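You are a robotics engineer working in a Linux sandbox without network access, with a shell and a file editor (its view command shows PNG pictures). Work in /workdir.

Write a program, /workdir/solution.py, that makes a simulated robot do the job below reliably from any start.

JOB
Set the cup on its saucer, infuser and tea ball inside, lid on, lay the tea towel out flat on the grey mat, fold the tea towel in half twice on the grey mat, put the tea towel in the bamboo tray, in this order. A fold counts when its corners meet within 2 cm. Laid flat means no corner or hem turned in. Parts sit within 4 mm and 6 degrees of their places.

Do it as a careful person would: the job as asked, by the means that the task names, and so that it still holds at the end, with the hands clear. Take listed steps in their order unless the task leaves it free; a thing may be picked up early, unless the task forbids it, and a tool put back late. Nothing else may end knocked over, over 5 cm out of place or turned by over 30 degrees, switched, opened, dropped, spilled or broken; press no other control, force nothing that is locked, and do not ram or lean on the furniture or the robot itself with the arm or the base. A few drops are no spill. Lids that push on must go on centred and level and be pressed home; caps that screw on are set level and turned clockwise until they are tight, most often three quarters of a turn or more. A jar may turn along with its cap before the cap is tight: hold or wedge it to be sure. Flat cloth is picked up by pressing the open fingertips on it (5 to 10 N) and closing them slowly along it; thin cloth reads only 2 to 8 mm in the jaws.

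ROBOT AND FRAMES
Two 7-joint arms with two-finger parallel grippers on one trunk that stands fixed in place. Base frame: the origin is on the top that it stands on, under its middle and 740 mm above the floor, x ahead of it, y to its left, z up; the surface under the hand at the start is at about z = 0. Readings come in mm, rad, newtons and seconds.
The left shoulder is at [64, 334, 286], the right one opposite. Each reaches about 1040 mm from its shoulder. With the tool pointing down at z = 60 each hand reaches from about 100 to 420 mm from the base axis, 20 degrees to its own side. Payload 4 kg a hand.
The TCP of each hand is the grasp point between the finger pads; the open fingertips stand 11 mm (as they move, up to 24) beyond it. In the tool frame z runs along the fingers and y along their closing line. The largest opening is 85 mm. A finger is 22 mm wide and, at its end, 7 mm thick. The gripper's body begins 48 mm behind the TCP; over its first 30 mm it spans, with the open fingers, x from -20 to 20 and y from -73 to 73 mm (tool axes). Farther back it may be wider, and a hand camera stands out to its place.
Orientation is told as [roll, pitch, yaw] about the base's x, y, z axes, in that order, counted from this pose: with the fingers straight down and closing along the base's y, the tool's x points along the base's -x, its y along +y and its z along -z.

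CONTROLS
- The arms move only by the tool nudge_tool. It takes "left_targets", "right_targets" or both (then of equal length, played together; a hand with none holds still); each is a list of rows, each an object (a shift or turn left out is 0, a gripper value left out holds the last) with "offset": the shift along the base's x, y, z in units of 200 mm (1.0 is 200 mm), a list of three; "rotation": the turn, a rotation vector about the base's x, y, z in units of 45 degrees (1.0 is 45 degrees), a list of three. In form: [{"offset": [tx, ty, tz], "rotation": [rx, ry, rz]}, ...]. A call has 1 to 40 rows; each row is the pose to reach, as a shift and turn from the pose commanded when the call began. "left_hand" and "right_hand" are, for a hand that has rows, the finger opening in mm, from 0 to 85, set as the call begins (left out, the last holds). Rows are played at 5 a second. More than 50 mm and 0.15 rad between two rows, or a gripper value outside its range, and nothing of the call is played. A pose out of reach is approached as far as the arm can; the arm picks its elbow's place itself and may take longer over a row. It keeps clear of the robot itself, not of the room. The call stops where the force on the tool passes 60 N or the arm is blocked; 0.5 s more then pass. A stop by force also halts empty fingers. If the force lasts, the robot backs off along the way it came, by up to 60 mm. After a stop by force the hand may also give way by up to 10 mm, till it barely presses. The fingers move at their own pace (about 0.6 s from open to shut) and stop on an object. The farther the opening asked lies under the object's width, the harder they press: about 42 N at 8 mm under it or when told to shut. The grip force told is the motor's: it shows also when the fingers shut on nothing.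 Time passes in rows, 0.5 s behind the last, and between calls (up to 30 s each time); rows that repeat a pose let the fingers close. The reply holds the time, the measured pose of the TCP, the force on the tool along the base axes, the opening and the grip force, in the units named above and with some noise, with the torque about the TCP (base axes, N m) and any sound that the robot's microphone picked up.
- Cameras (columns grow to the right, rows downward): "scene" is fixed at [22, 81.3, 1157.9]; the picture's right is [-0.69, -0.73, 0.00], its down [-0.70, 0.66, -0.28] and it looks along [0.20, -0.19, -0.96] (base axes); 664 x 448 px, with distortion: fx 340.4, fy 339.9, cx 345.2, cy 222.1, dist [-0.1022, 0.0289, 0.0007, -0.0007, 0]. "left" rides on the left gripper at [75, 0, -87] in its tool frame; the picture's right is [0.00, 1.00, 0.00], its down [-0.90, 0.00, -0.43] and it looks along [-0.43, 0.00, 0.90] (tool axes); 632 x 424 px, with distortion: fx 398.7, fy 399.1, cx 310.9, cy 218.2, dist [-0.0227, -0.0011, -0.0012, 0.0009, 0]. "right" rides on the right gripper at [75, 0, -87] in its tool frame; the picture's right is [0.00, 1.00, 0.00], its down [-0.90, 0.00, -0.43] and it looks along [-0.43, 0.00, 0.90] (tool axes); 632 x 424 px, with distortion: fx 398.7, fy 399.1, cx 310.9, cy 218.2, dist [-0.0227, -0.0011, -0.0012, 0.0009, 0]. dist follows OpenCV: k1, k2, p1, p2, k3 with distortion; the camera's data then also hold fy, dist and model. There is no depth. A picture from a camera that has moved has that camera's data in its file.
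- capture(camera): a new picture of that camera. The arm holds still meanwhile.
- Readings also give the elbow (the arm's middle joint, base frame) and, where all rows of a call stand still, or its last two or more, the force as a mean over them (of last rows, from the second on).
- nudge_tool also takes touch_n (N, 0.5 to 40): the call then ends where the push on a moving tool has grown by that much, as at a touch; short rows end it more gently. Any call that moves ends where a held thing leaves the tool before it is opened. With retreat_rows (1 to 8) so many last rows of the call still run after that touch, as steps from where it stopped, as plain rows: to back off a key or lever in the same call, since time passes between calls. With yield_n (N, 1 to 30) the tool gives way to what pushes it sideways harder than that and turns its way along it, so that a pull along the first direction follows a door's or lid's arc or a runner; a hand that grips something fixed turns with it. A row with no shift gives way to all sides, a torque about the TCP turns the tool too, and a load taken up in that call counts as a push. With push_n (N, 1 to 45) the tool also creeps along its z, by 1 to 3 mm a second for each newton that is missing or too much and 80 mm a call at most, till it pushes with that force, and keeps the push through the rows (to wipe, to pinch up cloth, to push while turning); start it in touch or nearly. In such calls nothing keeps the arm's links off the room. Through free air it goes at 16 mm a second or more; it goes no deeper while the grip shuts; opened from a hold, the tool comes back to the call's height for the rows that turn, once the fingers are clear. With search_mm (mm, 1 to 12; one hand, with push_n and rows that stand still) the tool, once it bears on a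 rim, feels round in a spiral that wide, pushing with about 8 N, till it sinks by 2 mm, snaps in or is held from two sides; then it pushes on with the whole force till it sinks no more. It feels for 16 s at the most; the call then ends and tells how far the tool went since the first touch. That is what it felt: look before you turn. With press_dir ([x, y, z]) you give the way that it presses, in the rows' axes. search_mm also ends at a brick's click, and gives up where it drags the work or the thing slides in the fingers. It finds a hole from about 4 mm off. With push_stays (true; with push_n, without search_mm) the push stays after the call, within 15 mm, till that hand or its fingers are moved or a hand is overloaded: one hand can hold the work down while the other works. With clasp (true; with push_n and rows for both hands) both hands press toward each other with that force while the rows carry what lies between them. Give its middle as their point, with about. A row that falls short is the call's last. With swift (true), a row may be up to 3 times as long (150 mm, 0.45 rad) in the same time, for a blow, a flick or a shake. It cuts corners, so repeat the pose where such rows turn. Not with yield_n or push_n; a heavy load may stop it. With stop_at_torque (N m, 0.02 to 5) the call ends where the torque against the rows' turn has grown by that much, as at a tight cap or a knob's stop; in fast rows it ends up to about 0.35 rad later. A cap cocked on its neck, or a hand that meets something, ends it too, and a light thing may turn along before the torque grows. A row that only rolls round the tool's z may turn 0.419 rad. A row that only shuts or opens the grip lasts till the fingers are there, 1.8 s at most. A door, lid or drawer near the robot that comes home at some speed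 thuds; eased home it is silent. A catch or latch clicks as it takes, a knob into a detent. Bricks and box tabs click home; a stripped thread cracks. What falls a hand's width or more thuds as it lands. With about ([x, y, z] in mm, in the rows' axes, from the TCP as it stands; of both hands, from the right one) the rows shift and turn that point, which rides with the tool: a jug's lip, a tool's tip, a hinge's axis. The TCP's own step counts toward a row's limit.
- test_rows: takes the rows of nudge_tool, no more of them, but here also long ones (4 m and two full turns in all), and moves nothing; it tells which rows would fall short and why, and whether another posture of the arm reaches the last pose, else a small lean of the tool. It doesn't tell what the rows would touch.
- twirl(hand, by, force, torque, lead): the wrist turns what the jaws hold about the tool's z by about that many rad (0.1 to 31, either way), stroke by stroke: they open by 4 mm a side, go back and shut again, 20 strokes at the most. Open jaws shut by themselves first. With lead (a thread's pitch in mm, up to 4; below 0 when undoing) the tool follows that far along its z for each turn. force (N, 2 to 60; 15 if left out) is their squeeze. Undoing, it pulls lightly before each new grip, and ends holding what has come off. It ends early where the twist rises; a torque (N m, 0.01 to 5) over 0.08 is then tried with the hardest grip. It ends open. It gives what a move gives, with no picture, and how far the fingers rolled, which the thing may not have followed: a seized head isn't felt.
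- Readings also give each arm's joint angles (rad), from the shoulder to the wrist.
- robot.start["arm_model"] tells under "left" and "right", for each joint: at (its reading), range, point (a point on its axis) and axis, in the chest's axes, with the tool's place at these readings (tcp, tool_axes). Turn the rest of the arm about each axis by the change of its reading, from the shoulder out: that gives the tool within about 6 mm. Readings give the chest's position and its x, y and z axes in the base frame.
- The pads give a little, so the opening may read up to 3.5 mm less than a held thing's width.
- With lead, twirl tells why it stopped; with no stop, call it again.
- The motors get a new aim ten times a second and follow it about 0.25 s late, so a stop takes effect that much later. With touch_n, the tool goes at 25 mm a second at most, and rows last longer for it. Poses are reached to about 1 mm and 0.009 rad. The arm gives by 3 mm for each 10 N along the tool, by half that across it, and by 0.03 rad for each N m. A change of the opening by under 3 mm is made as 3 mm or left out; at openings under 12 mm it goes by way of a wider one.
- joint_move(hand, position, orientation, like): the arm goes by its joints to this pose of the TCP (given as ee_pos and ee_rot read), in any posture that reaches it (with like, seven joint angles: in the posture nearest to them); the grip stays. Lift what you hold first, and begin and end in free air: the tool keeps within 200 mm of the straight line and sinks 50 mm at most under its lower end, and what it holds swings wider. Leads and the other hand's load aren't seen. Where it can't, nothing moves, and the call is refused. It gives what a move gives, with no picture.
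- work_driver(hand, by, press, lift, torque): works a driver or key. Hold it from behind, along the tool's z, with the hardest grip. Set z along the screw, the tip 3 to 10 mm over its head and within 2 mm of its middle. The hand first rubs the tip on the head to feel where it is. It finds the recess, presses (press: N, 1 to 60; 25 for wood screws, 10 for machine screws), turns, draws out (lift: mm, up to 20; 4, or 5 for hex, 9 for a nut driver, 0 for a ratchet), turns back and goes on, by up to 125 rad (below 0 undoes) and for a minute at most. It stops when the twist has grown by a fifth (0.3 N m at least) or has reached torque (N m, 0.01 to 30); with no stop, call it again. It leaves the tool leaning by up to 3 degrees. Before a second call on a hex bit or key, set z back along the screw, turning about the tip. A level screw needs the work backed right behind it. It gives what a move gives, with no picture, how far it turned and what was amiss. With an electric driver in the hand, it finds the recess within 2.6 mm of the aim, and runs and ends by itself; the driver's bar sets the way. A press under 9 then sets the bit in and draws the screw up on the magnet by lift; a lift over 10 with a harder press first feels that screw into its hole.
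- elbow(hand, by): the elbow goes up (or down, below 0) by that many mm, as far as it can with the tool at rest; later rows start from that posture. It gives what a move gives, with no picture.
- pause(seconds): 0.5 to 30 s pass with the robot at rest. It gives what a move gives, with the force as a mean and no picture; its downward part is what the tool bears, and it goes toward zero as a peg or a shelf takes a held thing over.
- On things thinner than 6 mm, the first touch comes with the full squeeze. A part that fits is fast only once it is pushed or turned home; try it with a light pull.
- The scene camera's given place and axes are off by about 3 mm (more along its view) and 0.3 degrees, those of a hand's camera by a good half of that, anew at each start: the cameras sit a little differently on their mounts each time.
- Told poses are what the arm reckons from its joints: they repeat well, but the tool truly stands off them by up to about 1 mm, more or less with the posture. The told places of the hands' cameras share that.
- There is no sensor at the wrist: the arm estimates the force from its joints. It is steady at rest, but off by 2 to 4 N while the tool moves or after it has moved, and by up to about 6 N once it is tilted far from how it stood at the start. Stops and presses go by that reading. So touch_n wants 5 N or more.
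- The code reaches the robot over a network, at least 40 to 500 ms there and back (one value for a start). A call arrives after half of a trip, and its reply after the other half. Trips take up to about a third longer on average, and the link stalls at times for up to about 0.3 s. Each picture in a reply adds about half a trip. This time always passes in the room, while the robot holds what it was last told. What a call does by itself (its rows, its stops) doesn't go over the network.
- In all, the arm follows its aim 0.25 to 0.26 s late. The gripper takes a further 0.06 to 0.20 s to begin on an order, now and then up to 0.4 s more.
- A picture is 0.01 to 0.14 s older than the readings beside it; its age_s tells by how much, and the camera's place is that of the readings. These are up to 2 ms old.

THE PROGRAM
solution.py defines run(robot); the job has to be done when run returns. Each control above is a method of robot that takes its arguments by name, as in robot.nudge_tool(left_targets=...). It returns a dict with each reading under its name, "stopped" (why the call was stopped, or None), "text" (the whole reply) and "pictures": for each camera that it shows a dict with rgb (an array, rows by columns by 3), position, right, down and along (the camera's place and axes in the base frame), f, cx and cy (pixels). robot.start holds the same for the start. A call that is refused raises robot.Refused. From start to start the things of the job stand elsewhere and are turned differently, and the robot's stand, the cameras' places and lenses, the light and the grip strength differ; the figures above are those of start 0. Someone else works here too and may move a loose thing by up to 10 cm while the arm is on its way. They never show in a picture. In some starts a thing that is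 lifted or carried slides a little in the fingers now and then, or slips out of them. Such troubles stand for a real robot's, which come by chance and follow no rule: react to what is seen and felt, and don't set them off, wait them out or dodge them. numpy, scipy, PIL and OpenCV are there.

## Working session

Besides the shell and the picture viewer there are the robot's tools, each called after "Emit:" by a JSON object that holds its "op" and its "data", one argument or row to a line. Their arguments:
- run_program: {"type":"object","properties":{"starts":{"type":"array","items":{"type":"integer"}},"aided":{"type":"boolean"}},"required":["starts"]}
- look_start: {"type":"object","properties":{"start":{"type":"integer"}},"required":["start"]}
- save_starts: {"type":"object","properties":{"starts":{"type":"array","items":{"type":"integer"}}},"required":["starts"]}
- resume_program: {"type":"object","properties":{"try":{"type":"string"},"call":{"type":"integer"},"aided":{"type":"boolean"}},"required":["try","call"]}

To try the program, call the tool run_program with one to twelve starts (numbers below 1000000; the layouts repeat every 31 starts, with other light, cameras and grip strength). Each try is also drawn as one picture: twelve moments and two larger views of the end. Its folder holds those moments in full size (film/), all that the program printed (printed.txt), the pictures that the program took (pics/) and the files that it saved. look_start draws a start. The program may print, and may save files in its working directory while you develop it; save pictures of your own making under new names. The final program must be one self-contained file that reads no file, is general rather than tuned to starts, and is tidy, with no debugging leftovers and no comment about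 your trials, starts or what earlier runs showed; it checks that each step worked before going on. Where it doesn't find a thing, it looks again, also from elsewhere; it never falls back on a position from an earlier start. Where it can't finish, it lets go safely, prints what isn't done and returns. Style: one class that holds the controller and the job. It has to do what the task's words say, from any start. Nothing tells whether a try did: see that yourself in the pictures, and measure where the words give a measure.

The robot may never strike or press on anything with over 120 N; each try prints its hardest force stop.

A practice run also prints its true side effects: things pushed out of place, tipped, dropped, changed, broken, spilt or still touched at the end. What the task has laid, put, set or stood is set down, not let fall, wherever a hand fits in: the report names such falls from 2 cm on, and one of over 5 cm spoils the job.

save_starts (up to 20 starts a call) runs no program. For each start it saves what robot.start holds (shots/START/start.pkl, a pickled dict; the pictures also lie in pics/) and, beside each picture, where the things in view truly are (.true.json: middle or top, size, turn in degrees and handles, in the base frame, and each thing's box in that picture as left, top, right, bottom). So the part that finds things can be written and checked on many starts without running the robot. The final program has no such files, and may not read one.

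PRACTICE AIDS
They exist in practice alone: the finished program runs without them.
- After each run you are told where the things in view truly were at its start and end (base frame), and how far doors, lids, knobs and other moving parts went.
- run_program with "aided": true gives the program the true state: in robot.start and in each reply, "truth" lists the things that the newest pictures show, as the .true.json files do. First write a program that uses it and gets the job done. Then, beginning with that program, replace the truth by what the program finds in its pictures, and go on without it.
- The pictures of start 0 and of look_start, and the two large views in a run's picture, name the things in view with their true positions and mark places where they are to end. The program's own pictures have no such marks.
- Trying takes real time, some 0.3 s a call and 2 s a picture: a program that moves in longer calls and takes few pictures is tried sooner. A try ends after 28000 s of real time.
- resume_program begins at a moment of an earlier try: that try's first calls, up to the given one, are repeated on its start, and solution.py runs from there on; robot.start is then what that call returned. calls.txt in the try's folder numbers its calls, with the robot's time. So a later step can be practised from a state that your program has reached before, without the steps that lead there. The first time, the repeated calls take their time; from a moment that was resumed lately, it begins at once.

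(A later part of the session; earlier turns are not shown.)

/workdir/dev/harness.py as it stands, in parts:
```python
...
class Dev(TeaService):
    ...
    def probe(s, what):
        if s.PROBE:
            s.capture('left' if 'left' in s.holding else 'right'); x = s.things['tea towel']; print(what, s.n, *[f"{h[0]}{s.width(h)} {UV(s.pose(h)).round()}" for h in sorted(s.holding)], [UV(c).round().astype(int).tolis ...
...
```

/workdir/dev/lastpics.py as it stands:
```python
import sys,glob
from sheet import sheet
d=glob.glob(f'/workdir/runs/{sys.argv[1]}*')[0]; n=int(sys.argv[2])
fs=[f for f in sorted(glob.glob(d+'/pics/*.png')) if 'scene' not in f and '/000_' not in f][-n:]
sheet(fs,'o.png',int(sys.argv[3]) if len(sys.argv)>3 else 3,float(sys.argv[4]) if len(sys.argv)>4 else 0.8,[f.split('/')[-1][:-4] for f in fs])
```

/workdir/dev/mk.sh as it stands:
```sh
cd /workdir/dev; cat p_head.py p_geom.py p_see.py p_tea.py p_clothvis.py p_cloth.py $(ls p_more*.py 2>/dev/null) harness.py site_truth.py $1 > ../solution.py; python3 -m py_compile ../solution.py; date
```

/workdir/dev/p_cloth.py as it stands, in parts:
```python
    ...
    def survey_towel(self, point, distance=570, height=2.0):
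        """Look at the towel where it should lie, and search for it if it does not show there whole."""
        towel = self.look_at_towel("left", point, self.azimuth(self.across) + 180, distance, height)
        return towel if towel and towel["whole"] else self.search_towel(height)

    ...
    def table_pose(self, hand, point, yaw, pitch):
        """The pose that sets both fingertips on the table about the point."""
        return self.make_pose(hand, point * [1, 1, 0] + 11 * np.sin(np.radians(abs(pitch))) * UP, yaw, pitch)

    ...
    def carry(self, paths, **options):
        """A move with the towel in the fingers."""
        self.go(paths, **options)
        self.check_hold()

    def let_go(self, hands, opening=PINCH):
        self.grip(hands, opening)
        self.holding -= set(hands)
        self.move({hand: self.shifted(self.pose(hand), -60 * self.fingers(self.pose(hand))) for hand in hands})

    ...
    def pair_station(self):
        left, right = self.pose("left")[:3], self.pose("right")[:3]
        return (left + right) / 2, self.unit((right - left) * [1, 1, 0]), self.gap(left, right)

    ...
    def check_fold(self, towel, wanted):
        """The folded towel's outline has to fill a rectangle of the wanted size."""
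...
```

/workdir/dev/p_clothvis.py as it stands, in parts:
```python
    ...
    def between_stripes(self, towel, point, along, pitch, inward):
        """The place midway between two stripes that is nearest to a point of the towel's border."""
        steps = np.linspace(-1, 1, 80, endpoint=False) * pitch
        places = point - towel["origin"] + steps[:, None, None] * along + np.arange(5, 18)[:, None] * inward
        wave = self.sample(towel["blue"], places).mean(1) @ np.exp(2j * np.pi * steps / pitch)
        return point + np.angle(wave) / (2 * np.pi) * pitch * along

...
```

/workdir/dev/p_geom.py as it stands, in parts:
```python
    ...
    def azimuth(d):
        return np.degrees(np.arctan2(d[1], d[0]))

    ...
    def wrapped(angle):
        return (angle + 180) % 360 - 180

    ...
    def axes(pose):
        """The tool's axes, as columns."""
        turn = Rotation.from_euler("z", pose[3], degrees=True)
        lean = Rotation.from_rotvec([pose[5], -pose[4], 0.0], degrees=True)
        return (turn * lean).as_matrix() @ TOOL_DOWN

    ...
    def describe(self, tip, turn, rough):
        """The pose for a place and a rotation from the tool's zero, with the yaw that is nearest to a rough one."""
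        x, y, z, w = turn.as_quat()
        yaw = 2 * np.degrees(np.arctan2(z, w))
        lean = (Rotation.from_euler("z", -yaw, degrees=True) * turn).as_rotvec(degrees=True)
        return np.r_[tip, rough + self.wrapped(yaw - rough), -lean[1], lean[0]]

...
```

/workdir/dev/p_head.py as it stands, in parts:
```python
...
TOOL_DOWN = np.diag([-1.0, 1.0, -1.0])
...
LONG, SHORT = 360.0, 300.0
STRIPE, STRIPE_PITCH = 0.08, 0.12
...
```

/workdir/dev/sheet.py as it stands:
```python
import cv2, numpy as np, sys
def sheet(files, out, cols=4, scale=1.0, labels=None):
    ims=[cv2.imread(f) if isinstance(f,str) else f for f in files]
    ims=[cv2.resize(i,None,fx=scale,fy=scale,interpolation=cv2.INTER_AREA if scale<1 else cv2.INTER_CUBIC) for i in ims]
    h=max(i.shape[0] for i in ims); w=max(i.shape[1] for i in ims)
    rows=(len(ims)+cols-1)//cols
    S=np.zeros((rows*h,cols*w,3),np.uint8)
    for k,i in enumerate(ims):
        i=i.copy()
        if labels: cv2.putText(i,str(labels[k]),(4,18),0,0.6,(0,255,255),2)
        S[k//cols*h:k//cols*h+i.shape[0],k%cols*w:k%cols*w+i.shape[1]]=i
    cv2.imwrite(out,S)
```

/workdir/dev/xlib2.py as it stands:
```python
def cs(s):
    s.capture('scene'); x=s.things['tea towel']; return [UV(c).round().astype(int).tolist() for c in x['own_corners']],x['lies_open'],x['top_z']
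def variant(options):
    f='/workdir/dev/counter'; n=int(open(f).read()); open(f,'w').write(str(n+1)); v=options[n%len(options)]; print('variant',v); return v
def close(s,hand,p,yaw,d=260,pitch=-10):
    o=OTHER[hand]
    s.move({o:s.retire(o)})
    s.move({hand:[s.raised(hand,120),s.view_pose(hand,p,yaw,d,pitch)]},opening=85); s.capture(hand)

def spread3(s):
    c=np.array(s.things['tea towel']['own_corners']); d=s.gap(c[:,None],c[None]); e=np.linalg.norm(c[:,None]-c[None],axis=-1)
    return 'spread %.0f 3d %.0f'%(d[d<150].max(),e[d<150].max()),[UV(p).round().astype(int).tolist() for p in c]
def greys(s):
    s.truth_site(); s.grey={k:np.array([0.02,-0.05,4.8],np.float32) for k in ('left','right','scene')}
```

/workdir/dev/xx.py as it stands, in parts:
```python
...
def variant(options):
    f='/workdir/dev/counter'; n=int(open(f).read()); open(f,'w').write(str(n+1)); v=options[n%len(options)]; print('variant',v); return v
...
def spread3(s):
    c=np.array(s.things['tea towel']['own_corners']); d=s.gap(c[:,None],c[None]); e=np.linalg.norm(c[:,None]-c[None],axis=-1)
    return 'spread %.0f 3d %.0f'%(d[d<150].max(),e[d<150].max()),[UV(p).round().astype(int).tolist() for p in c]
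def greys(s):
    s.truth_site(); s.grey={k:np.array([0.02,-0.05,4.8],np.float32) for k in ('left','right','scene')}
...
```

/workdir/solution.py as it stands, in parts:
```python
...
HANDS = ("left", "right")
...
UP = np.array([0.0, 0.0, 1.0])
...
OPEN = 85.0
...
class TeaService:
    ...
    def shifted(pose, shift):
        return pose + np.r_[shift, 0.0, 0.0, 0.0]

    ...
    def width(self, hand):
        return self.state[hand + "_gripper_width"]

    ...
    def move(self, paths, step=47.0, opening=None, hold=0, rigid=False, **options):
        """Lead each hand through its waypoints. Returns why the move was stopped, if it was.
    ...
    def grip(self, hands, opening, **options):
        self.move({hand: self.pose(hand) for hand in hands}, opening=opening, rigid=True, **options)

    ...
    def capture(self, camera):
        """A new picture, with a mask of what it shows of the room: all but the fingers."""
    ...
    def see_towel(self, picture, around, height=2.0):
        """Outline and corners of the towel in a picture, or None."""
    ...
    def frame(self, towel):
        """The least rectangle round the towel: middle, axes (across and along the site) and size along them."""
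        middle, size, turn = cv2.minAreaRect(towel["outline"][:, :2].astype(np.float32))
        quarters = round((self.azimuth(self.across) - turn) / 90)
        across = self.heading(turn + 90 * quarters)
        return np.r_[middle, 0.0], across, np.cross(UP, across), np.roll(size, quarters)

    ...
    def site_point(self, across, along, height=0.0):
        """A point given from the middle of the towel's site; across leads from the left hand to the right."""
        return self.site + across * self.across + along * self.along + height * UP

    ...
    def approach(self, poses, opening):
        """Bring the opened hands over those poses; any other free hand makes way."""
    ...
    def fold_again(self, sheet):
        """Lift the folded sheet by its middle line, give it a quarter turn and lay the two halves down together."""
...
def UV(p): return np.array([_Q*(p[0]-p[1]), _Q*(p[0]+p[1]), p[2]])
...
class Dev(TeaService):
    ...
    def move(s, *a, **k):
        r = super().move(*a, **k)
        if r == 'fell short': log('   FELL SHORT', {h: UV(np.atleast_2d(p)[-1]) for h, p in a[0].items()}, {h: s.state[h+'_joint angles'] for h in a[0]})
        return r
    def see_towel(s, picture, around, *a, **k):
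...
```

```bash
cd /workdir/runs; for d in $(ls -d 0[5-9]* 10* | awk -F_ '{print $1}' | uniq -u); do f=$(ls -d ${d}_*); echo "== $f: $(grep -hE "variant|spread" $f/printed.txt | cut -c1-130 | awk '{printf "%s | ", $0}' | cut -c1-420)"; done | head -70; grep -h "TRUE" 100_*/log.txt 101_*/log.txt 2>/dev/null | cut -c1-130
```

```text
== 050_start1: variant 0 (80, 26, 50, 30, 26) | 
== 051_start1: variant 0 (80, 26, 50, 30, 26, 114) | 
== 052_start1: variant 0 (40, 10, 0) | 
== 053_start1: variant 0 (36, 15, 0) | 
== 054_start1: variant 1 (30, 11, 1) | 
== 058_start1: 
== 059_start1: 
== 060_start1: 
== 061_start1: ('spread 5 3d 5', [[250, 286, 2], [543, 286, 1], [547, 283, 1], [250, 286, 1]]) [301.4 180.2] | ('spread 25 3d 25', [[361, 281, 13], [380, 281, 9], [364, 279, 6], [355, 277, 7]]) [153.5 181.8] | 
== 062_start1: ('spread 19 3d 19', [[407, 281, 3], [416, 277, 4], [423, 274, 3], [421, 269, 5]]) [155.  177.2] 18.0 | 
== 063_start1: ('spread 37 3d 38', [[405, 261, 6], [417, 235, 24], [411, 224, 11], [415, 234, 10]]) [159.6 172.3] 41.0 | 
== 064_start0: 
== 067_start1: variant {} | ('spread 13 3d 14', [[420, 280, 1], [419, 280, 5], [431, 276, 9], [425, 279, 3]]) [156.1 179. ] 16.0 | 
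== 068_start1: variant {} | 
== 069_start1: variant {} | ('spread 129 3d 129', [[624, 269, 5], [658, 289, 15], [513, 203, 1], [510, 163, 2]]) [280.8 155.2] 49.0 53.612115669861595 | 
== 070_start1: variant ('to_tray', {'inside': 22, 'W': 62}) | ('spread 52 3d 52', [[624, 284, 7], [676, 283, 5], [648, 287, 5], [629, 285, 5]]) [161.8 179.3] 36.0 -16.44435814908539 | 
== 071_start1: variant ('by_apex', {}) | ('spread 59 3d 59', [[595, 178, 6], [628, 160, 7], [636, 136, 8], [602, 161, 5]]) [200.7 167.8] 28.0 -7.077828500123772 | 
== 072_start1: variant ('to_tray', {'inside': 22, 'W': 62}) | ('spread 52 3d 52', [[718, 130, 5], [767, 150, 10], [756, 138, 7], [756, 128, 5]]) [166.9 150.8] 35.0 -32.46893251623921 | 
== 073_start1: variant ('to_tray', {'inside': 17, 'W': 52, 'off': 15}) | ('spread 28 3d 29', [[786, 142, 6], [774, 157, 13], [779, 147, 12], [784, 131, 8]]) [179.9 154. ] 40.0 -22.101147609133477 | 
== 074_start1: variant ('by_middle', {}) | ('spread 85 3d 85', [[493, 275, 3], [750, 218, 5], [541, 271, 1], [460, 244, 1]]) [255.1 182.6] 45.0 100.64378092581796 | 
== 075_start1: variant ('by_middle', {'turn': 90}) | ('spread 55 3d 55', [[748, 201, 5], [742, 256, 5], [752, 256, 5], [750, 212, 5]]) [152.3 146.1] 60.0 -41.53533550112144 | 
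== 076_start1: variant ('by_two', {}) | ('spread 113 3d 113', [[622, 248, 5], [626, 242, 7], [718, 308, 5], [704, 269, 15]]) [181.  218.9] 41.0 -1.1358820413723265 | 
== 077_start1: 
== 078_start1: variant ('tow', {'inside': 12, 'W': 44}) | ('spread 20 3d 20', [[618, 122, 6], [634, 117, 10], [615, 122, 15], [616, 121, 7]]) [149.9 178. ] 26.0 -24.723915358607243 | 
== 079_start1: variant ('tow_apex', {}) | ('spread 22 3d 24', [[653, 98, 6], [651, 117, 11], [641, 116, 14], [646, 102, 10]]) [153.9 185.3] 30.0 -13.46008692641199 | 
== 080_start1: variant {'inside': 7, 'W': 46, 'lengthwise': True, 'spread': True} | ('spread 16 3d 18', [[641, 105, 5], [638, 99, 12], [627, 97, 11], [641, 96, 5]]) [146.6 179.2] 38.0 -17.88739427161518 | 
== 081_start1: variant {'inside': 17, 'W': 52} | ('spread 21 3d 22', [[629, 108, 8], [649, 115, 11], [638, 115, 15], [633, 108, 10]]) [148.5 178.2] 29.0 -27.94918698653231 | 
== 082_start1: variant {'inside': 12, 'W': 60, 'lengthwise': True, 'spread': True, 'off': -15} | ('spread 14 3d 14', [[631, 102, 5], [638, 98, 9], [625, 98, 12], [624, 99, 7]]) [154.6 164.7] 33.0 -18.89077373988384 | 
== 084_start1: variant {} | ('spread 34 3d 34', [[523, 284, 1], [723, 245, 5], [711, 240, 10], [556, 278, 2]]) [256.9 187. ] 31.0 51.97430293071679 | 
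== 085_start1: variant {'inside': 14, 'W': 46, 'off': 15} | ('spread 4 3d 5', [[500, 295, 3], [775, 284, 8], [779, 283, 5], [500, 292, 1]]) [274.7 188. ] 31.0 66.24111175280669 | 
== 086_start1: variant {'off': -10} | ('spread 39 3d 39', [[612, 136, 5], [641, 109, 5], [606, 124, 13], [607, 127, 8]]) [156.2 166.3] 39.0 -27.642627409351547 | 
== 087_start1: variant {'W': 38, 'off': -10, 'inside': 5, 'z': 70, 'pitch': 20} | ('spread 56 3d 56', [[612, 151, 5], [655, 115, 5], [610, 103, 10], [610, 124, 5]]) [156.3 167.9] 45.0 -21.14227416800513 | 
== 088_start35: 
== 089_start1: variant {} | ('spread 128 3d 128', [[494, 295, 1], [700, 293, 5], [572, 301, 1], [486, 274, 1]]) [245.8 184.2] 46.0 91.91333298399994 | 
== 090_start1: variant {} | 
== 091_start1: variant {} | ('spread 57 3d 57', [[683, 154, 5], [740, 148, 5], [706, 143, 5], [686, 148, 5]]) [159.6 151.5] 47.0 -15.342253410382682 | 
== 092_start1: variant {} | ('spread 9 3d 12', [[585, 269, 6], [587, 269, 11], [588, 278, 14], [588, 275, 7]]) [174.3 154.1] 23.0 -18.149979277418723 | 
== 093_start35: 
== 094_start35: 
== 095_start35: variant {'z': 3, 'W': 64, 'inn': 0} | 
== 096_start35: variant {'z': 3, 'W': 64, 'inn': 0} | 
== 097_start1: variant {} | ('spread 20 3d 21', [[421, 281, 2], [426, 279, 7], [439, 272, 9], [431, 278, 3]]) [159.4 179.2] | 
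== 098_start1: variant {'dz': 12, 'deep': 32} | ('spread 21 3d 22', [[407, 286, 5], [423, 283, 10], [428, 281, 12], [424, 281, 3]]) [154.4 178.3] | 
== 099_start1: variant {'dz': 20, 'deep': 24} | ('spread 11 3d 13', [[414, 288, 1], [418, 288, 6], [424, 286, 8], [421, 281, 1]]) [154.  177.4] | 
== 101_start1: variant {} | 
== 102_start1: variant {} | 
== 103_start1: variant {} | 43 ('spread 85 3d 96', [[399, 369, -44], [461, 317, 1], [464, 314, 1], [409, 377, -10]]) [180.8 237. ] | 
== 104_start1: variant ({}, {'W': 60, 'deep': 24, 'roll': 4}) | 
== 105_start1: variant ({'W': 60, 'deep': 36, 'side': 14}, {'W': 60, 'deep': 36, 'push': 20, 'steps': (50, 40, 30, 20, 12, 0)}) | 
== 106_start1: variant {'W': 37, 'push': 20, 'step': 8} | 
== 107_start1: variant {'W': 58, 'push': 20, 'step': 10} | 
== 108_start1: variant {'W': 58, 'push': 8, 'step': 0} | 
== 109_start1: variant {} | 40 ('spread 29 3d 34', [[455, 310, 8], [458, 300, 2], [463, 299, 1], [465, 282, 26]]) [147.1 187.3] | 69 ('spread 44 3d 44', [[602, 273, 7], [639, 249, 5], [626, 247, 5], [605, 272, 15]]) | 
   TRUE fold_once spread 12 [[-1, -6], [-1, -1], [3, 10]] 0.51 12.0
   TRUE fold_again spread 16 [[8, -5, -6, 3], [-4, 3, 0, 1], [1, 1, 1, 15]] 0.27 18.0
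   TRUE turn_to_tray spread 17 [[7, -4, -6, 4], [-4, 4, 0, 0], [1, 1, 1, 15]] 0.27 17.0
   TRUE draw_into_tray spread 89 [[36, 8, -26, -18], [-30, -12, 14, 27], [52, 45, 5, 19]] 0.27 52.0
   TRUE fold_once spread 4 [[2, -1], [-2, 1], [2, 1]] 0.51 11.0
   TRUE fold_again spread 56 [[-4, -27, 11, 19], [9, 19, -14, -13], [1, 1, 3, 3]] 0.29 20.0
   TRUE turn_to_tray spread 57 [[-4, -26, 10, 20], [8, 20, -15, -13], [1, 1, 3, 3]] 0.29 21.0
   TRUE draw_into_tray spread 37 [[13, -15, 3, -1], [-16, -7, 5, 17], [20, 5, 12, 10]] 0.24 32.0
   TRUE fold_once spread 33 [[18, -18], [-4, -13], [27, 5]] 0.51 28.0
   TRUE fold_again spread 43 [[24, -5, -18, -2], [-10, -5, -6, 20], [1, 14, 10, 19]] 0.26 24.0
   TRUE turn_to_tray spread 43 [[24, -5, -18, 0], [-10, -5, -4, 19], [1, 14, 10, 18]] 0.27 24.0
   TRUE draw_into_tray spread 71 [[42, -11, -23, -8], [-23, -2, 0, 24], [22, 14, 7, 21]] 0.26 33.0
   TRUE fold_once spread 5 [[4, 2], [-1, 4], [2, 3]] 0.5 15.0
   TRUE fold_again spread 29 [[16, -4, -7, -4], [-7, -1, 5, 2], [1, 1, 15, 14]] 0.26 19.0
   TRUE turn_to_tray spread 29 [[16, -4, -7, -5], [-7, 0, 5, 2], [1, 1, 15, 13]] 0.27 19.0
   TRUE draw_into_tray spread 86 [[34, 9, -21, -22], [-32, -26, 30, 29], [47, 49, 26, 28]] 0.25 49.0
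   TRUE fold_once spread 15 [[-12, -8], [5, -5], [2, 12]] 0.5 15.0
   TRUE fold_once spread 8 [[-2, -6], [2, 2], [1, 4]] 0.5 10.0
   TRUE fold_again spread 15 [[7, -4, -7, 4], [-1, 3, -2, 0], [3, 2, 2, 10]] 0.26 16.0
   TRUE turn_to_tray spread 15 [[7, -4, -7, 5], [-2, 4, -1, -1], [3, 2, 2, 11]] 0.26 16.0
   TRUE draw_into_tray spread 32 [[13, 2, -11, -4], [-13, -4, 7, 9], [7, 16, 5, 15]] 0.26 30.0
   TRUE fold_once spread 4 [[1, -4], [1, 1], [1, 1]] 0.52 14.0
   TRUE fold_again spread 42 [[24, 2, -18, -8], [-5, 16, -5, -5], [3, 1, 4, 5]] 0.26 20.0
   TRUE turn_to_tray spread 40 [[23, 2, -17, -8], [-6, 17, -6, -5], [3, 1, 6, 7]] 0.26 19.0
   TRUE draw_into_tray spread 53 [[33, -5, -18, -10], [-9, -1, 4, 6], [18, 5, 23, 24]] 0.24 39.0
   TRUE fold_once spread 14 [[6, 4], [1, 2], [13, 2]] 0.51 14.0
   TRUE fold_again spread 29 [[11, 15, -14, -12], [2, 0, 3, -5], [7, 15, 13, 23]] 0.26 25.0
   TRUE turn_to_tray spread 29 [[10, 15, -14, -11], [2, 0, 2, -5], [7, 16, 16, 27]] 0.25 27.0
   TRUE draw_into_tray spread 73 [[35, 14, -19, -30], [-18, -1, 9, 11], [5, 26, 5, 17]] 0.25 33.0
   TRUE fold_once spread 21 [[16, 4], [-1, -1], [13, 0]] 0.51 14.0
   TRUE fold_again spread 26 [[7, 10, -11, -6], [-5, 6, 0, -1], [1, 17, 19, 23]] 0.26 26.0
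   TRUE turn_to_tray spread 24 [[5, 11, -11, -5], [-5, 6, 0, -1], [1, 16, 18, 22]] 0.25 26.0
   TRUE draw_into_tray spread 110 [[51, 27, -31, -48], [-21, -11, 8, 24], [25, 28, 5, 5]] 0.26 40.0
   TRUE fold_once spread 8 [[6, 1], [1, 1], [4, 8]] 0.52 13.0
   TRUE fold_again spread 62 [[43, -15, -18, -10], [0, -1, 4, -2], [8, 4, 2, 21]] 0.26 24.0
   TRUE turn_to_tray spread 58 [[40, -14, -17, -8], [-2, 0, 4, -1], [6, 6, 3, 22]] 0.26 22.0
   TRUE draw_into_tray spread 115 [[66, 2, -33, -35], [-22, -26, 16, 32], [28, 46, 5, 24]] 0.27 46.0
   TRUE fold_once spread 14 [[4, -4], [-1, 1], [10, 13]] 0.51 14.0
   TRUE fold_again spread 19 [[9, -2, -6, -1], [-2, -2, 4, 0], [1, 5, 7, 18]] 0.26 18.0
   TRUE turn_to_tray spread 20 [[8, -2, -6, 0], [-1, -3, 4, 0], [1, 5, 7, 19]] 0.26 19.0
   TRUE draw_into_tray spread 29 [[8, -3, -6, 0], [-8, -5, 2, 11], [5, 10, 13, 25]] 0.25 31.0
   TRUE fold_once spread 20 [[11, -3], [0, 6], [16, 17]] 0.5 22.0
   TRUE fold_again spread 25 [[9, -5, -7, 3], [-5, 2, 6, -4], [1, 7, 8, 25]] 0.26 25.0
   TRUE turn_to_tray spread 22 [[8, -6, -5, 4], [-5, 2, 7, -4], [1, 5, 7, 23]] 0.26 23.0
   TRUE draw_into_tray spread 100 [[36, 18, -29, -25], [-38, -13, 29, 23], [42, 43, 5, 23]] 0.26 43.0
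   TRUE fold_once spread 6 [[6, -1], [1, -1], [0, 2]] 0.53 10.0
   TRUE fold_again spread 27 [[11, 1, -11, -1], [-7, 8, -2, 0], [12, 18, 14, 35]] 0.26 35.0
   TRUE turn_to_tray spread 24 [[9, 1, -11, 1], [-5, 8, -2, -1], [13, 19, 14, 35]] 0.26 35.0
   TRUE draw_into_tray spread 90 [[45, 22, -30, -37], [-14, -16, 9, 20], [30, 25, 5, 20]] 0.27 32.0
```

```bash
cd /workdir/dev; python3 -c "
import cv2,numpy as np
a=cv2.imread('../runs/122_start1/pics/155_right.png'); b=cv2.imread('../runs/122_start1/pics/114_left.png'); c=cv2.imread('../runs/120_start1/pics/117_left.png')
f=lambda im,x,y:cv2.resize(im[y:y+200,x:x+300],None,fx=3,fy=3,interpolation=cv2.INTER_CUBIC)
cv2.imwrite('o.png',np.vstack([np.hstack([f(a,200,50),f(b,160,220)]),np.hstack([f(c,160,220),f(cv2.imread('../runs/122_start1/pics/157_right.png'),150,30)])]))"
```

```text
(no output)
```

View /workdir/dev/o.png

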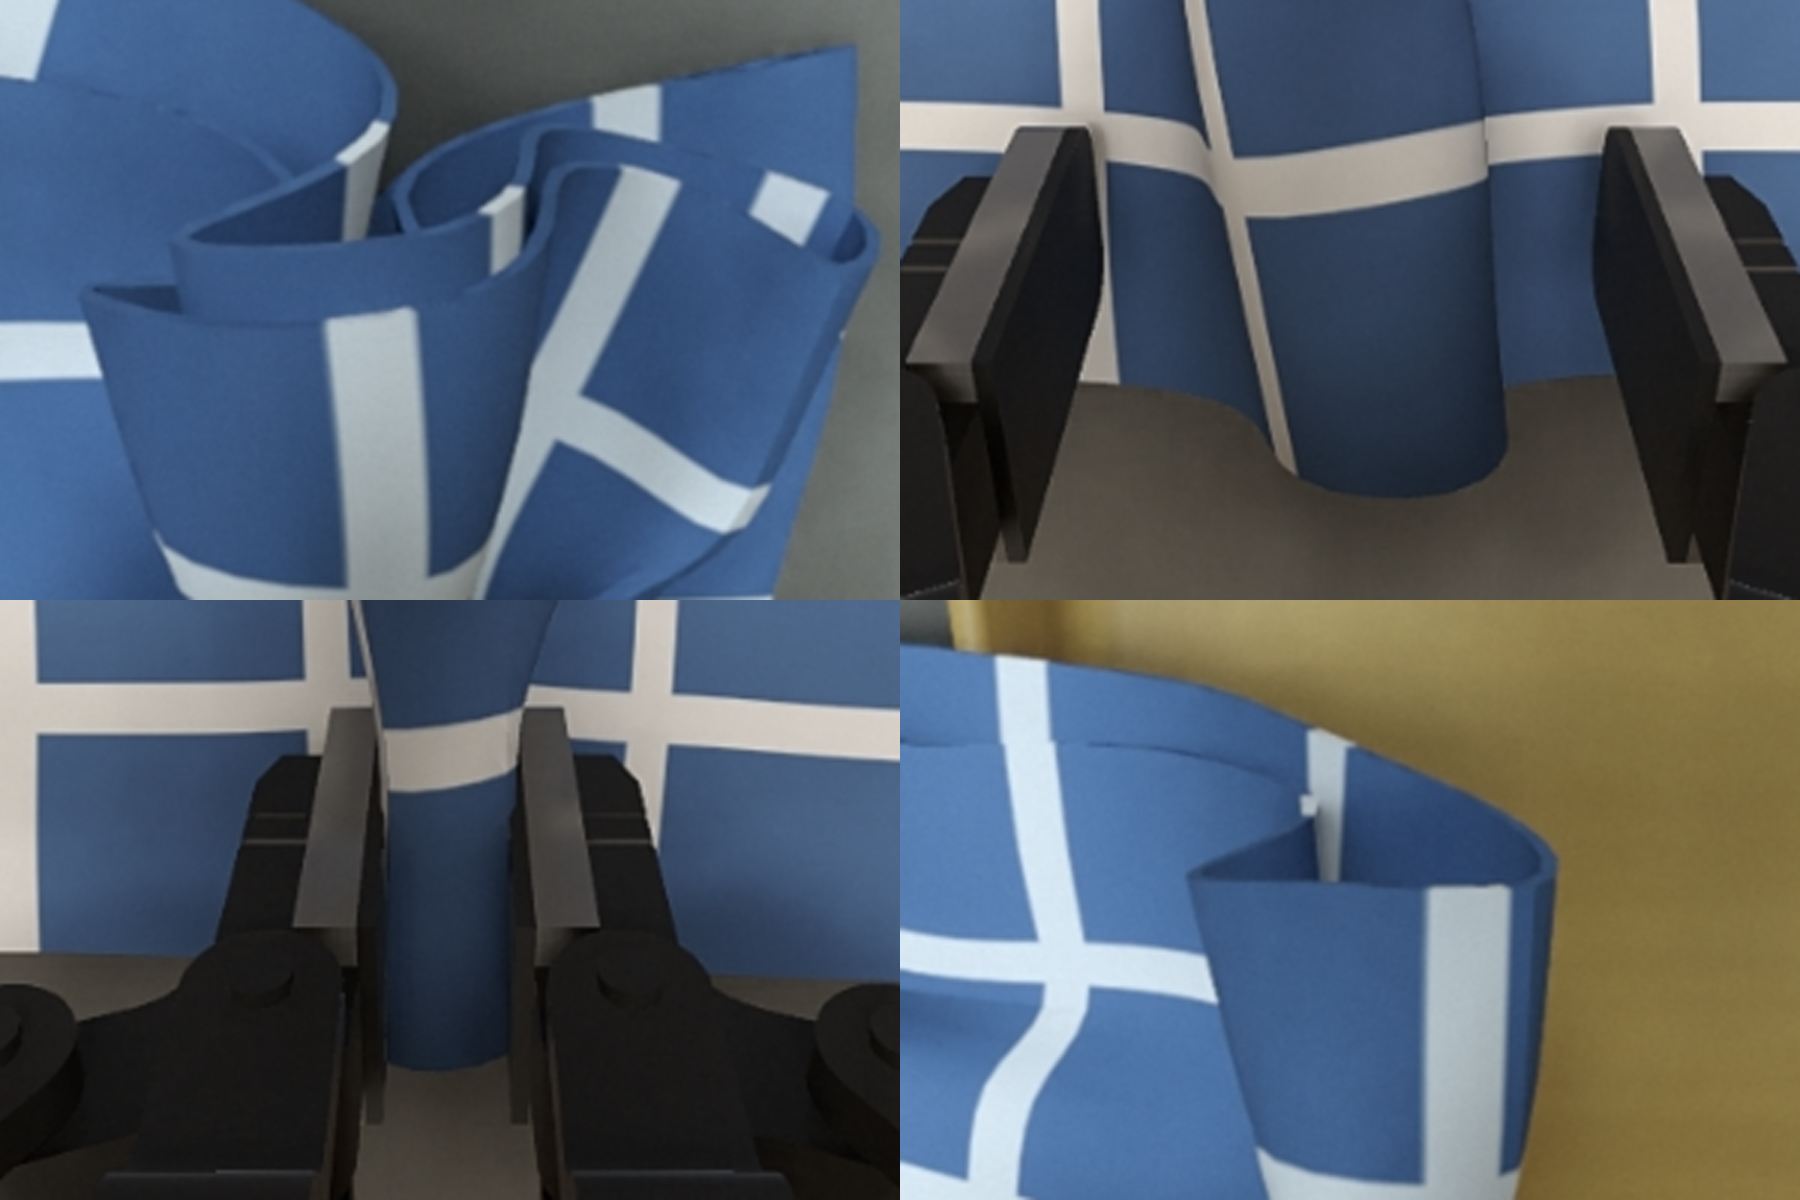

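```bash
cd /workdir/dev; cat > xg.py <<'E'
def experiment(s):
    greys(s); s.PROBE=True
    t=s.see_towel(s.capture('left'),s.site_point(0,85),6)
    v=variant([dict(stages=((85,76,67,58,49,40),(85,76,67,58,49,40,31,22,14,0)),shift=0)])
    s.V=dict(s.V,**v)
    def P(k):
        s.capture('left'); c=np.array([UV(p) for p in s.things['tea towel']['own_corners']]); m=UV(s.pose('left'))[0]
        print(k,[s.width(h) for h in HANDS],'at %.0f'%m,'T',(m-c[0,0]).round(),(c[1,0]-m).round(),'B',(m-c[3,0]).round(),(c[2,0]-m).round(),'v',c[:,1].round(),s.things['tea towel']['top_z'])
    def gather(poses):
        s.approach(poses, OPEN)
        for k,steps in enumerate(v['stages']):
            if k:
                s.move({h:s.shifted(poses[h],8*UP) for h in poses},rigid=True); P('up'); s.grip(poses,steps[0]); P('between')
            for hand, pose in poses.items():
                s.holding.add(hand)
                s.move({hand: s.shifted(pose, -25 * UP)}, step=5, rigid=True, touch_n=5)
            P('down')
            for opening in steps[1:]:
                s.grip(poses, opening, push_n=5)
                if opening<60: P(opening)
    s.gather=gather
    t=s.fold_again(t); print(s.n,spread3(s),s.frame(t)[3])
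E
cat xlib2.py xg.py > xx.py; bash mk.sh xx.py; sed -i 's/hang=93/hang=88/' ../solution.py
```

```text
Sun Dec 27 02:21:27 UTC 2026
```

Emit:
{"op": "resume_program", "data": {
  "try": "061_start1",
  "call": 71,
  "aided": true
}}

```text
start 1: the program ran to its end; ended at 248 s after 47 calls; force stops 0; side effects: none; picture: runs/123_start1/film.png
truly, at the start (base frame, mm): wooden saucer middle [117.0, -133.0, 8.0], turned -60.0 degrees; tall tea cup middle [160.0, 39.0, 39.0], turned 42.0 degrees; tea infuser middle [99.0, 108.0, 29.0], turned 42.0 degrees; tea ball middle [170.0, 171.0, 16.0], turned 42.0 degrees; tea cup lid middle [231.0, 103.0, 19.0], turned 42.0 degrees; tea towel middle [531.0, -667.0, 18.0], its own corners [[549.0, -780.0, 1.0], [497.0, -696.0, 3.0], [507.0, -511.0, 1.0], [498.0, -713.0, 6.0]], 20% lying open; grey mat top [300.0, -223.0, 0.0], turned 135.0 degrees; towel basket top [629.0, -344.0, 4.0], turned 134.0 degrees; bamboo tray middle [629.0, -344.0, 14.0], turned 134.0 degrees
truly, at the end (base frame, mm): wooden saucer middle [117.0, -133.0, 8.0], turned -60.0 degrees; tall tea cup middle [160.0, 39.0, 39.0], turned 42.0 degrees; tea infuser middle [99.0, 108.0, 29.0], turned 42.0 degrees; tea ball middle [170.0, 171.0, 16.0], turned 42.0 degrees; tea towel middle [409.0, -146.0, 9.0], its own corners [[338.0, -70.0, 5.0], [395.0, -41.0, 1.0], [408.0, -35.0, 2.0], [405.0, -36.0, 1.0]], 25% lying open; grey mat top [300.0, -223.0, 0.0], turned 135.0 degrees; towel basket top [629.0, -344.0, 4.0], turned 134.0 degrees; bamboo tray middle [629.0, -344.0, 14.0], turned 134.0 degrees; black tray middle [164.0, 103.0, 7.0], turned 132.0 degrees
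variant {'stages': ((85, 76, 67, 58, 49, 40), (85, 76, 67, 58, 49, 40, 31, 22, 14, 0)), 'shift': 0}
down [85.1, 85.1] at 393 T 144.0 150.0 B 143.0 154.0 v [286. 286. 283. 286.] 10.0
58 [59.2, 60.0] at 396 T 132.0 136.0 B 130.0 141.0 v [288. 286. 284. 287.] 26.0
49 [49.9, 49.3] at 395 T 127.0 133.0 B 125.0 137.0 v [287. 286. 283. 286.] 33.0
40 [40.3, 40.0] at 395 T 122.0 128.0 B 121.0 132.0 v [287. 285. 282. 286.] 37.0
up [40.0, 39.2] at 392 T 121.0 128.0 B 119.0 132.0 v [286. 286. 284. 286.] 37.0
between [85.1, 85.1] at 392 T 121.0 128.0 B 120.0 132.0 v [286. 286. 284. 285.] 35.0
down [85.1, 85.1] at 393 T 123.0 127.0 B 121.0 131.0 v [286. 286. 283. 285.] 35.0
58 [59.5, 60.0] at 396 T 111.0 114.0 B 108.0 120.0 v [288. 285. 282. 287.] 36.0
49 [50.9, 49.6] at 395 T 106.0 109.0 B 104.0 116.0 v [288. 286. 282. 286.] 40.0
40 [41.6, 40.3] at 396 T 102.0 106.0 B 100.0 112.0 v [287. 285. 281. 286.] 43.0
31 [31.7, 31.2] at 396 T 96.0 101.0 B 94.0 107.0 v [287. 285. 282. 286.] 46.0
22 [22.1, 22.1] at 396 T 93.0 97.0 B 91.0 106.0 v [288. 284. 281. 286.] 46.0
14 [14.4, 14.4] at 395 T 72.0 97.0 B 96.0 109.0 v [291. 281. 277. 281.] 46.0
0 [10.9, 4.5] at 395 T 66.0 95.0 B 95.0 108.0 v [293. 279. 274. 280.] 46.0
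hang 40 l5.6 [328. 395.  83.] r4.0 [462. 392.  84.] [[293, 388, 35], [315, 415, -5], [322, 397, -22], [321, 392, -22]]
laid 42 l5.6 [329. 162.  15.] r4.0 [463. 164.  13.] [[289, 193, 4], [310, 252, 2], [315, 265, 2], [314, 263, 2]]
47 ('spread 78 3d 78', [[288, 190, 5], [308, 250, 1], [313, 264, 2], [312, 261, 1]]) [194.3 149.4]
```

```bash
cd /workdir/dev; python3 lastpics.py 123 12 4 0.7
```

```text
(no output)
```

View /workdir/dev/o.png

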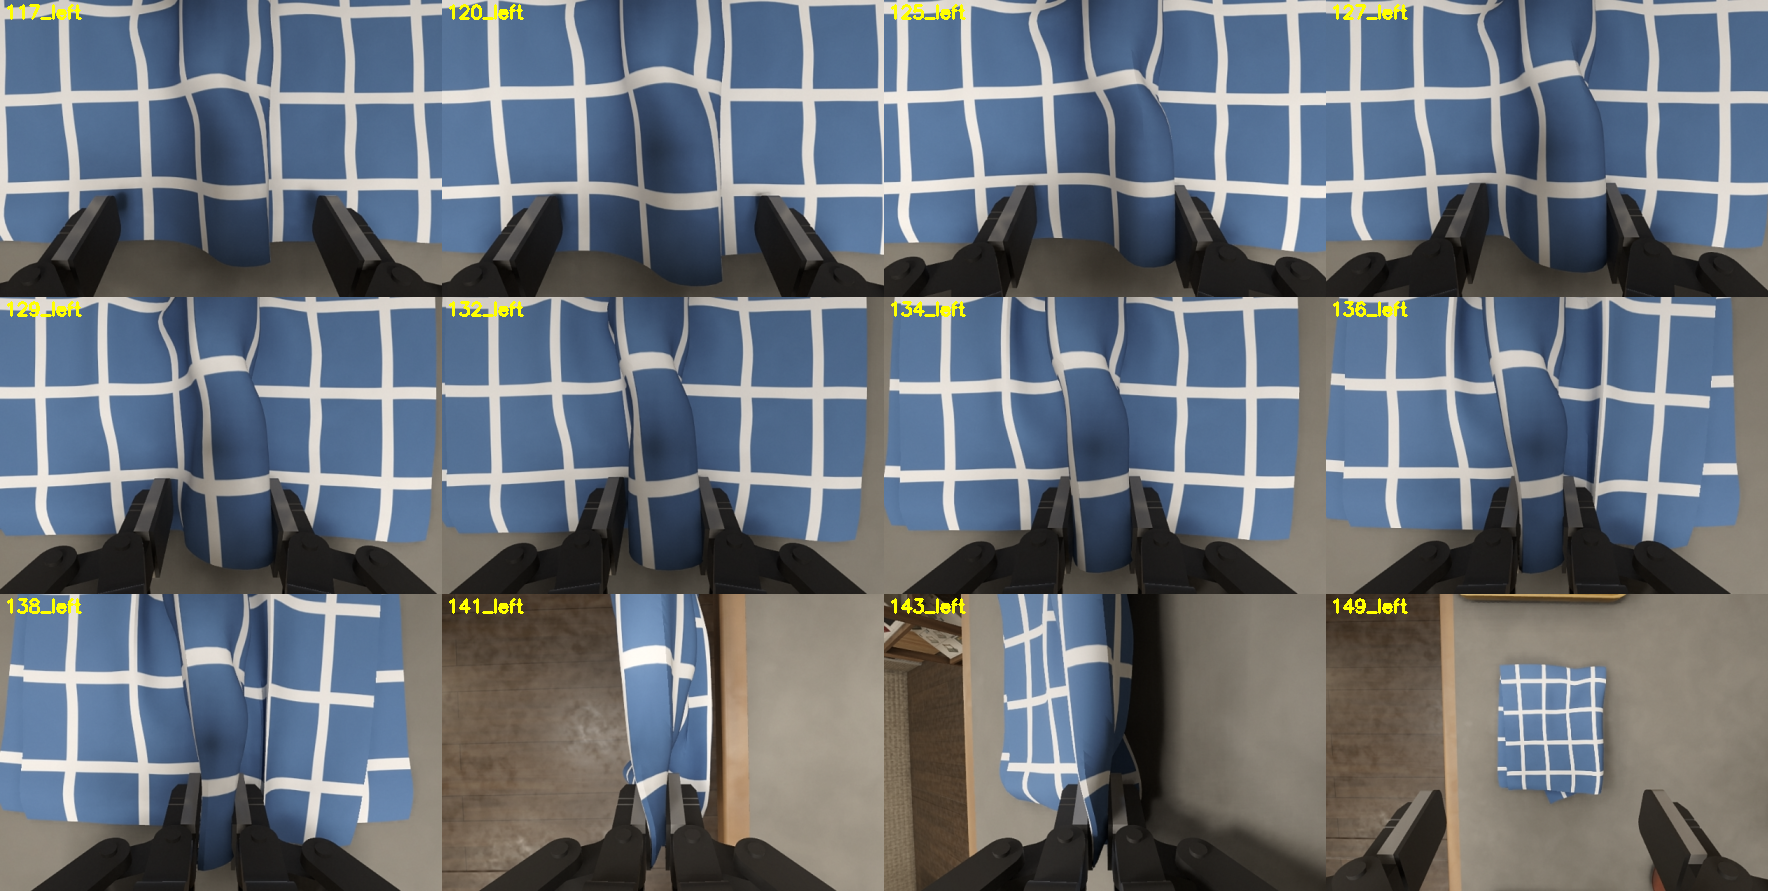

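```bash
cd /workdir/dev; cat > xh.py <<'E'
def fold2(s,sheet,v):
    _, across, along, _ = s.frame(sheet)
    corners, poses = s.corners(sheet), {}
    def P(k):
        s.capture('left'); c=np.array([UV(p) for p in s.things['tea towel']['own_corners']]); m=UV(s.pose('left'))[0]
        print(k,[s.width(h) for h in HANDS],'at %.0f'%m,'T',(m-c[0,0]).round(),(c[1,0]-m).round(),'B',(m-c[3,0]).round(),(c[2,0]-m).round(),'v',c[:,1].round(),s.things['tea towel']['top_z'],UV(s.pose('left')))
    for hand, side, inward, depth, pitch in zip(HANDS, (corners[2:], corners[:2]), (-along, along), v['depth'], v['pitch']):
        middle = s.between_stripes(sheet, side.mean(0), across, STRIPE_PITCH * SHORT, inward)
        depth+=11*np.cos(np.radians(pitch))+13*np.sin(np.radians(pitch))
        poses[hand] = s.table_pose(hand, middle + depth * inward + v['shift'] * across, s.azimuth(-inward), -pitch)
    s.approach(poses, OPEN)
    for k,steps in enumerate(v['stages']):
        if k:
            s.move({h:s.shifted(s.pose(h),8*UP) for h in poses},rigid=True); s.move({h:s.shifted(poses[h],6*UP) for h in poses},rigid=True,opening=85)
        for hand, pose in poses.items():
            s.holding.add(hand)
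            s.move({hand: s.shifted(pose, -25 * UP)}, step=5, rigid=True, touch_n=5)
        P('down')
        for opening in steps:
            s.grip(poses, opening, push_n=5)
        P(opening)
    for hand in HANDS:
        for o in (24,18,12,0): 
            s.grip([hand],o,push_n=5)
            if hand=='left' or o==0: P(o)
    middle, direction, _ = s.pair_station()
    turn = s.wrapped(s.azimuth(s.across) - s.azimuth(direction))
    poses = {hand: s.pose(hand) for hand in HANDS}
    def course(*keys):
        paths = {hand: [] for hand in HANDS}
        for (place, share, tilt), hand in product(keys, HANDS):
            motion = Rotation.from_rotvec(tilt * s.across, degrees=True) * Rotation.from_euler("z", share * turn, degrees=True)
            paths[hand].append(s.describe(place + motion.apply(poses[hand][:3] - middle), motion * Rotation.from_matrix(s.axes(poses[hand]) @ TOOL_DOWN), poses[hand][3] + share * turn))
        return paths
    above, outside = middle + 115 * UP, s.site_point(30, 255, 120)
    s.carry(course(*[(above + share * (outside - above), share, 0) for share in np.linspace(0, 1, 7)],(s.site_point(30, 255, v['hang']), 1, 0)), step=25, hold=2, rigid=True)
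    s.probe("hang")
    s.carry(course(*[(s.site_point(*place), 1, tilt) for *place, tilt in ((15,170, 62, 10), (0,100, 22, 35), (0,70, 16, 40))]), step=20, rigid=True)
    s.probe("laid")
    s.let_go(HANDS, 26)
    return s.check_fold(s.survey_towel(s.site_point(0, 90), 400, 10), (LONG / 2, SHORT / 2))
def experiment(s):
    greys(s); s.PROBE=True
    t=s.see_towel(s.capture('left'),s.site_point(0,85),6)
    v=variant([dict(stages=((76,67,58,49,40),(76,67,58,49,40,31)),shift=0,depth=(12,8),pitch=(55,14),hang=85)])
    t=fold2(s,t,v); print(s.n,spread3(s),s.frame(t)[3])
E
cat xlib2.py xh.py > xx.py; bash mk.sh xx.py
```

```text
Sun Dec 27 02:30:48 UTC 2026
```

Emit:
{"op": "resume_program", "data": {
  "try": "061_start1",
  "call": 71,
  "aided": true
}}

```text
start 1: the program ran to its end; ended at 249 s after 47 calls; force stops 0; side effects: none; picture: runs/124_start1/film.png
truly, at the start (base frame, mm): wooden saucer middle [117.0, -133.0, 8.0], turned -60.0 degrees; tall tea cup middle [160.0, 39.0, 39.0], turned 42.0 degrees; tea infuser middle [99.0, 108.0, 29.0], turned 42.0 degrees; tea ball middle [170.0, 171.0, 16.0], turned 42.0 degrees; tea cup lid middle [231.0, 103.0, 19.0], turned 42.0 degrees; tea towel middle [531.0, -667.0, 18.0], its own corners [[549.0, -780.0, 1.0], [497.0, -696.0, 3.0], [507.0, -511.0, 1.0], [498.0, -713.0, 6.0]], 20% lying open; grey mat top [300.0, -223.0, 0.0], turned 135.0 degrees; towel basket top [629.0, -344.0, 4.0], turned 134.0 degrees; bamboo tray middle [629.0, -344.0, 14.0], turned 134.0 degrees
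truly, at the end (base frame, mm): wooden saucer middle [117.0, -133.0, 8.0], turned -60.0 degrees; tall tea cup middle [160.0, 39.0, 39.0], turned 42.0 degrees; tea infuser middle [99.0, 108.0, 29.0], turned 42.0 degrees; tea towel middle [450.0, -125.0, 9.0], its own corners [[444.0, -19.0, 2.0], [436.0, -20.0, 1.0], [452.0, -14.0, 2.0], [463.0, -22.0, 5.0]], 25% lying open; grey mat top [300.0, -223.0, 0.0], turned 135.0 degrees; towel basket top [629.0, -344.0, 4.0], turned 134.0 degrees; bamboo tray middle [629.0, -344.0, 14.0], turned 134.0 degrees; black tray middle [164.0, 103.0, 7.0], turned 132.0 degrees
variant {'stages': ((76, 67, 58, 49, 40), (76, 67, 58, 49, 40, 31)), 'shift': 0, 'depth': (12, 8), 'pitch': (55, 14), 'hang': 85}
down [85.1, 85.1] at 393 T 144.0 150.0 B 143.0 154.0 v [287. 286. 283. 286.] 9.0 [393.2 259.8   4.3]
40 [40.0, 40.0] at 395 T 121.0 127.0 B 119.0 132.0 v [284. 281. 279. 284.] 36.0 [395.  258.7  10.4]
down [85.1, 85.1] at 394 T 120.0 128.0 B 116.0 132.0 v [285. 281. 279. 284.] 34.0 [393.5 259.3   4.3]
31 [31.2, 31.7] at 394 T 94.0 101.0 B 88.0 107.0 v [281. 280. 277. 280.] 44.0 [393.8 257.9  10.7]
24 [24.0, 31.7] at 394 T 90.0 98.0 B 84.0 104.0 v [283. 280. 278. 281.] 44.0 [394.1 258.1  10.6]
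18 [18.9, 31.7] at 394 T 87.0 95.0 B 81.0 102.0 v [284. 281. 280. 283.] 45.0 [394.  258.5  10.8]
12 [12.5, 31.7] at 394 T 84.0 94.0 B 78.0 103.0 v [286. 281. 279. 284.] 46.0 [394.4 259.2  11.1]
0 [4.8, 31.7] at 395 T 80.0 91.0 B 74.0 102.0 v [288. 281. 279. 286.] 47.0 [394.7 259.9  10.9]
0 [4.8, 4.5] at 395 T 80.0 92.0 B 75.0 104.0 v [284. 274. 271. 283.] 54.0 [394.7 259.9  10.9]
hang 40 l2.4 [361. 384.  83.] r4.0 [490. 382.  78.] [[363, 379, -24], [357, 383, -14], [366, 384, -31], [379, 382, -36]]
laid 42 l2.4 [333. 197.  19.] r4.0 [460. 200.  13.] [[327, 299, 1], [320, 290, 1], [330, 308, 1], [343, 312, 4]]
47 ('spread 27 3d 27', [[327, 301, 2], [322, 294, 1], [330, 310, 2], [343, 312, 5]]) [178.5 155.4]
```

```bash
cd /workdir/dev; python3 lastpics.py 124 12 4 0.7
```

```text
(no output)
```

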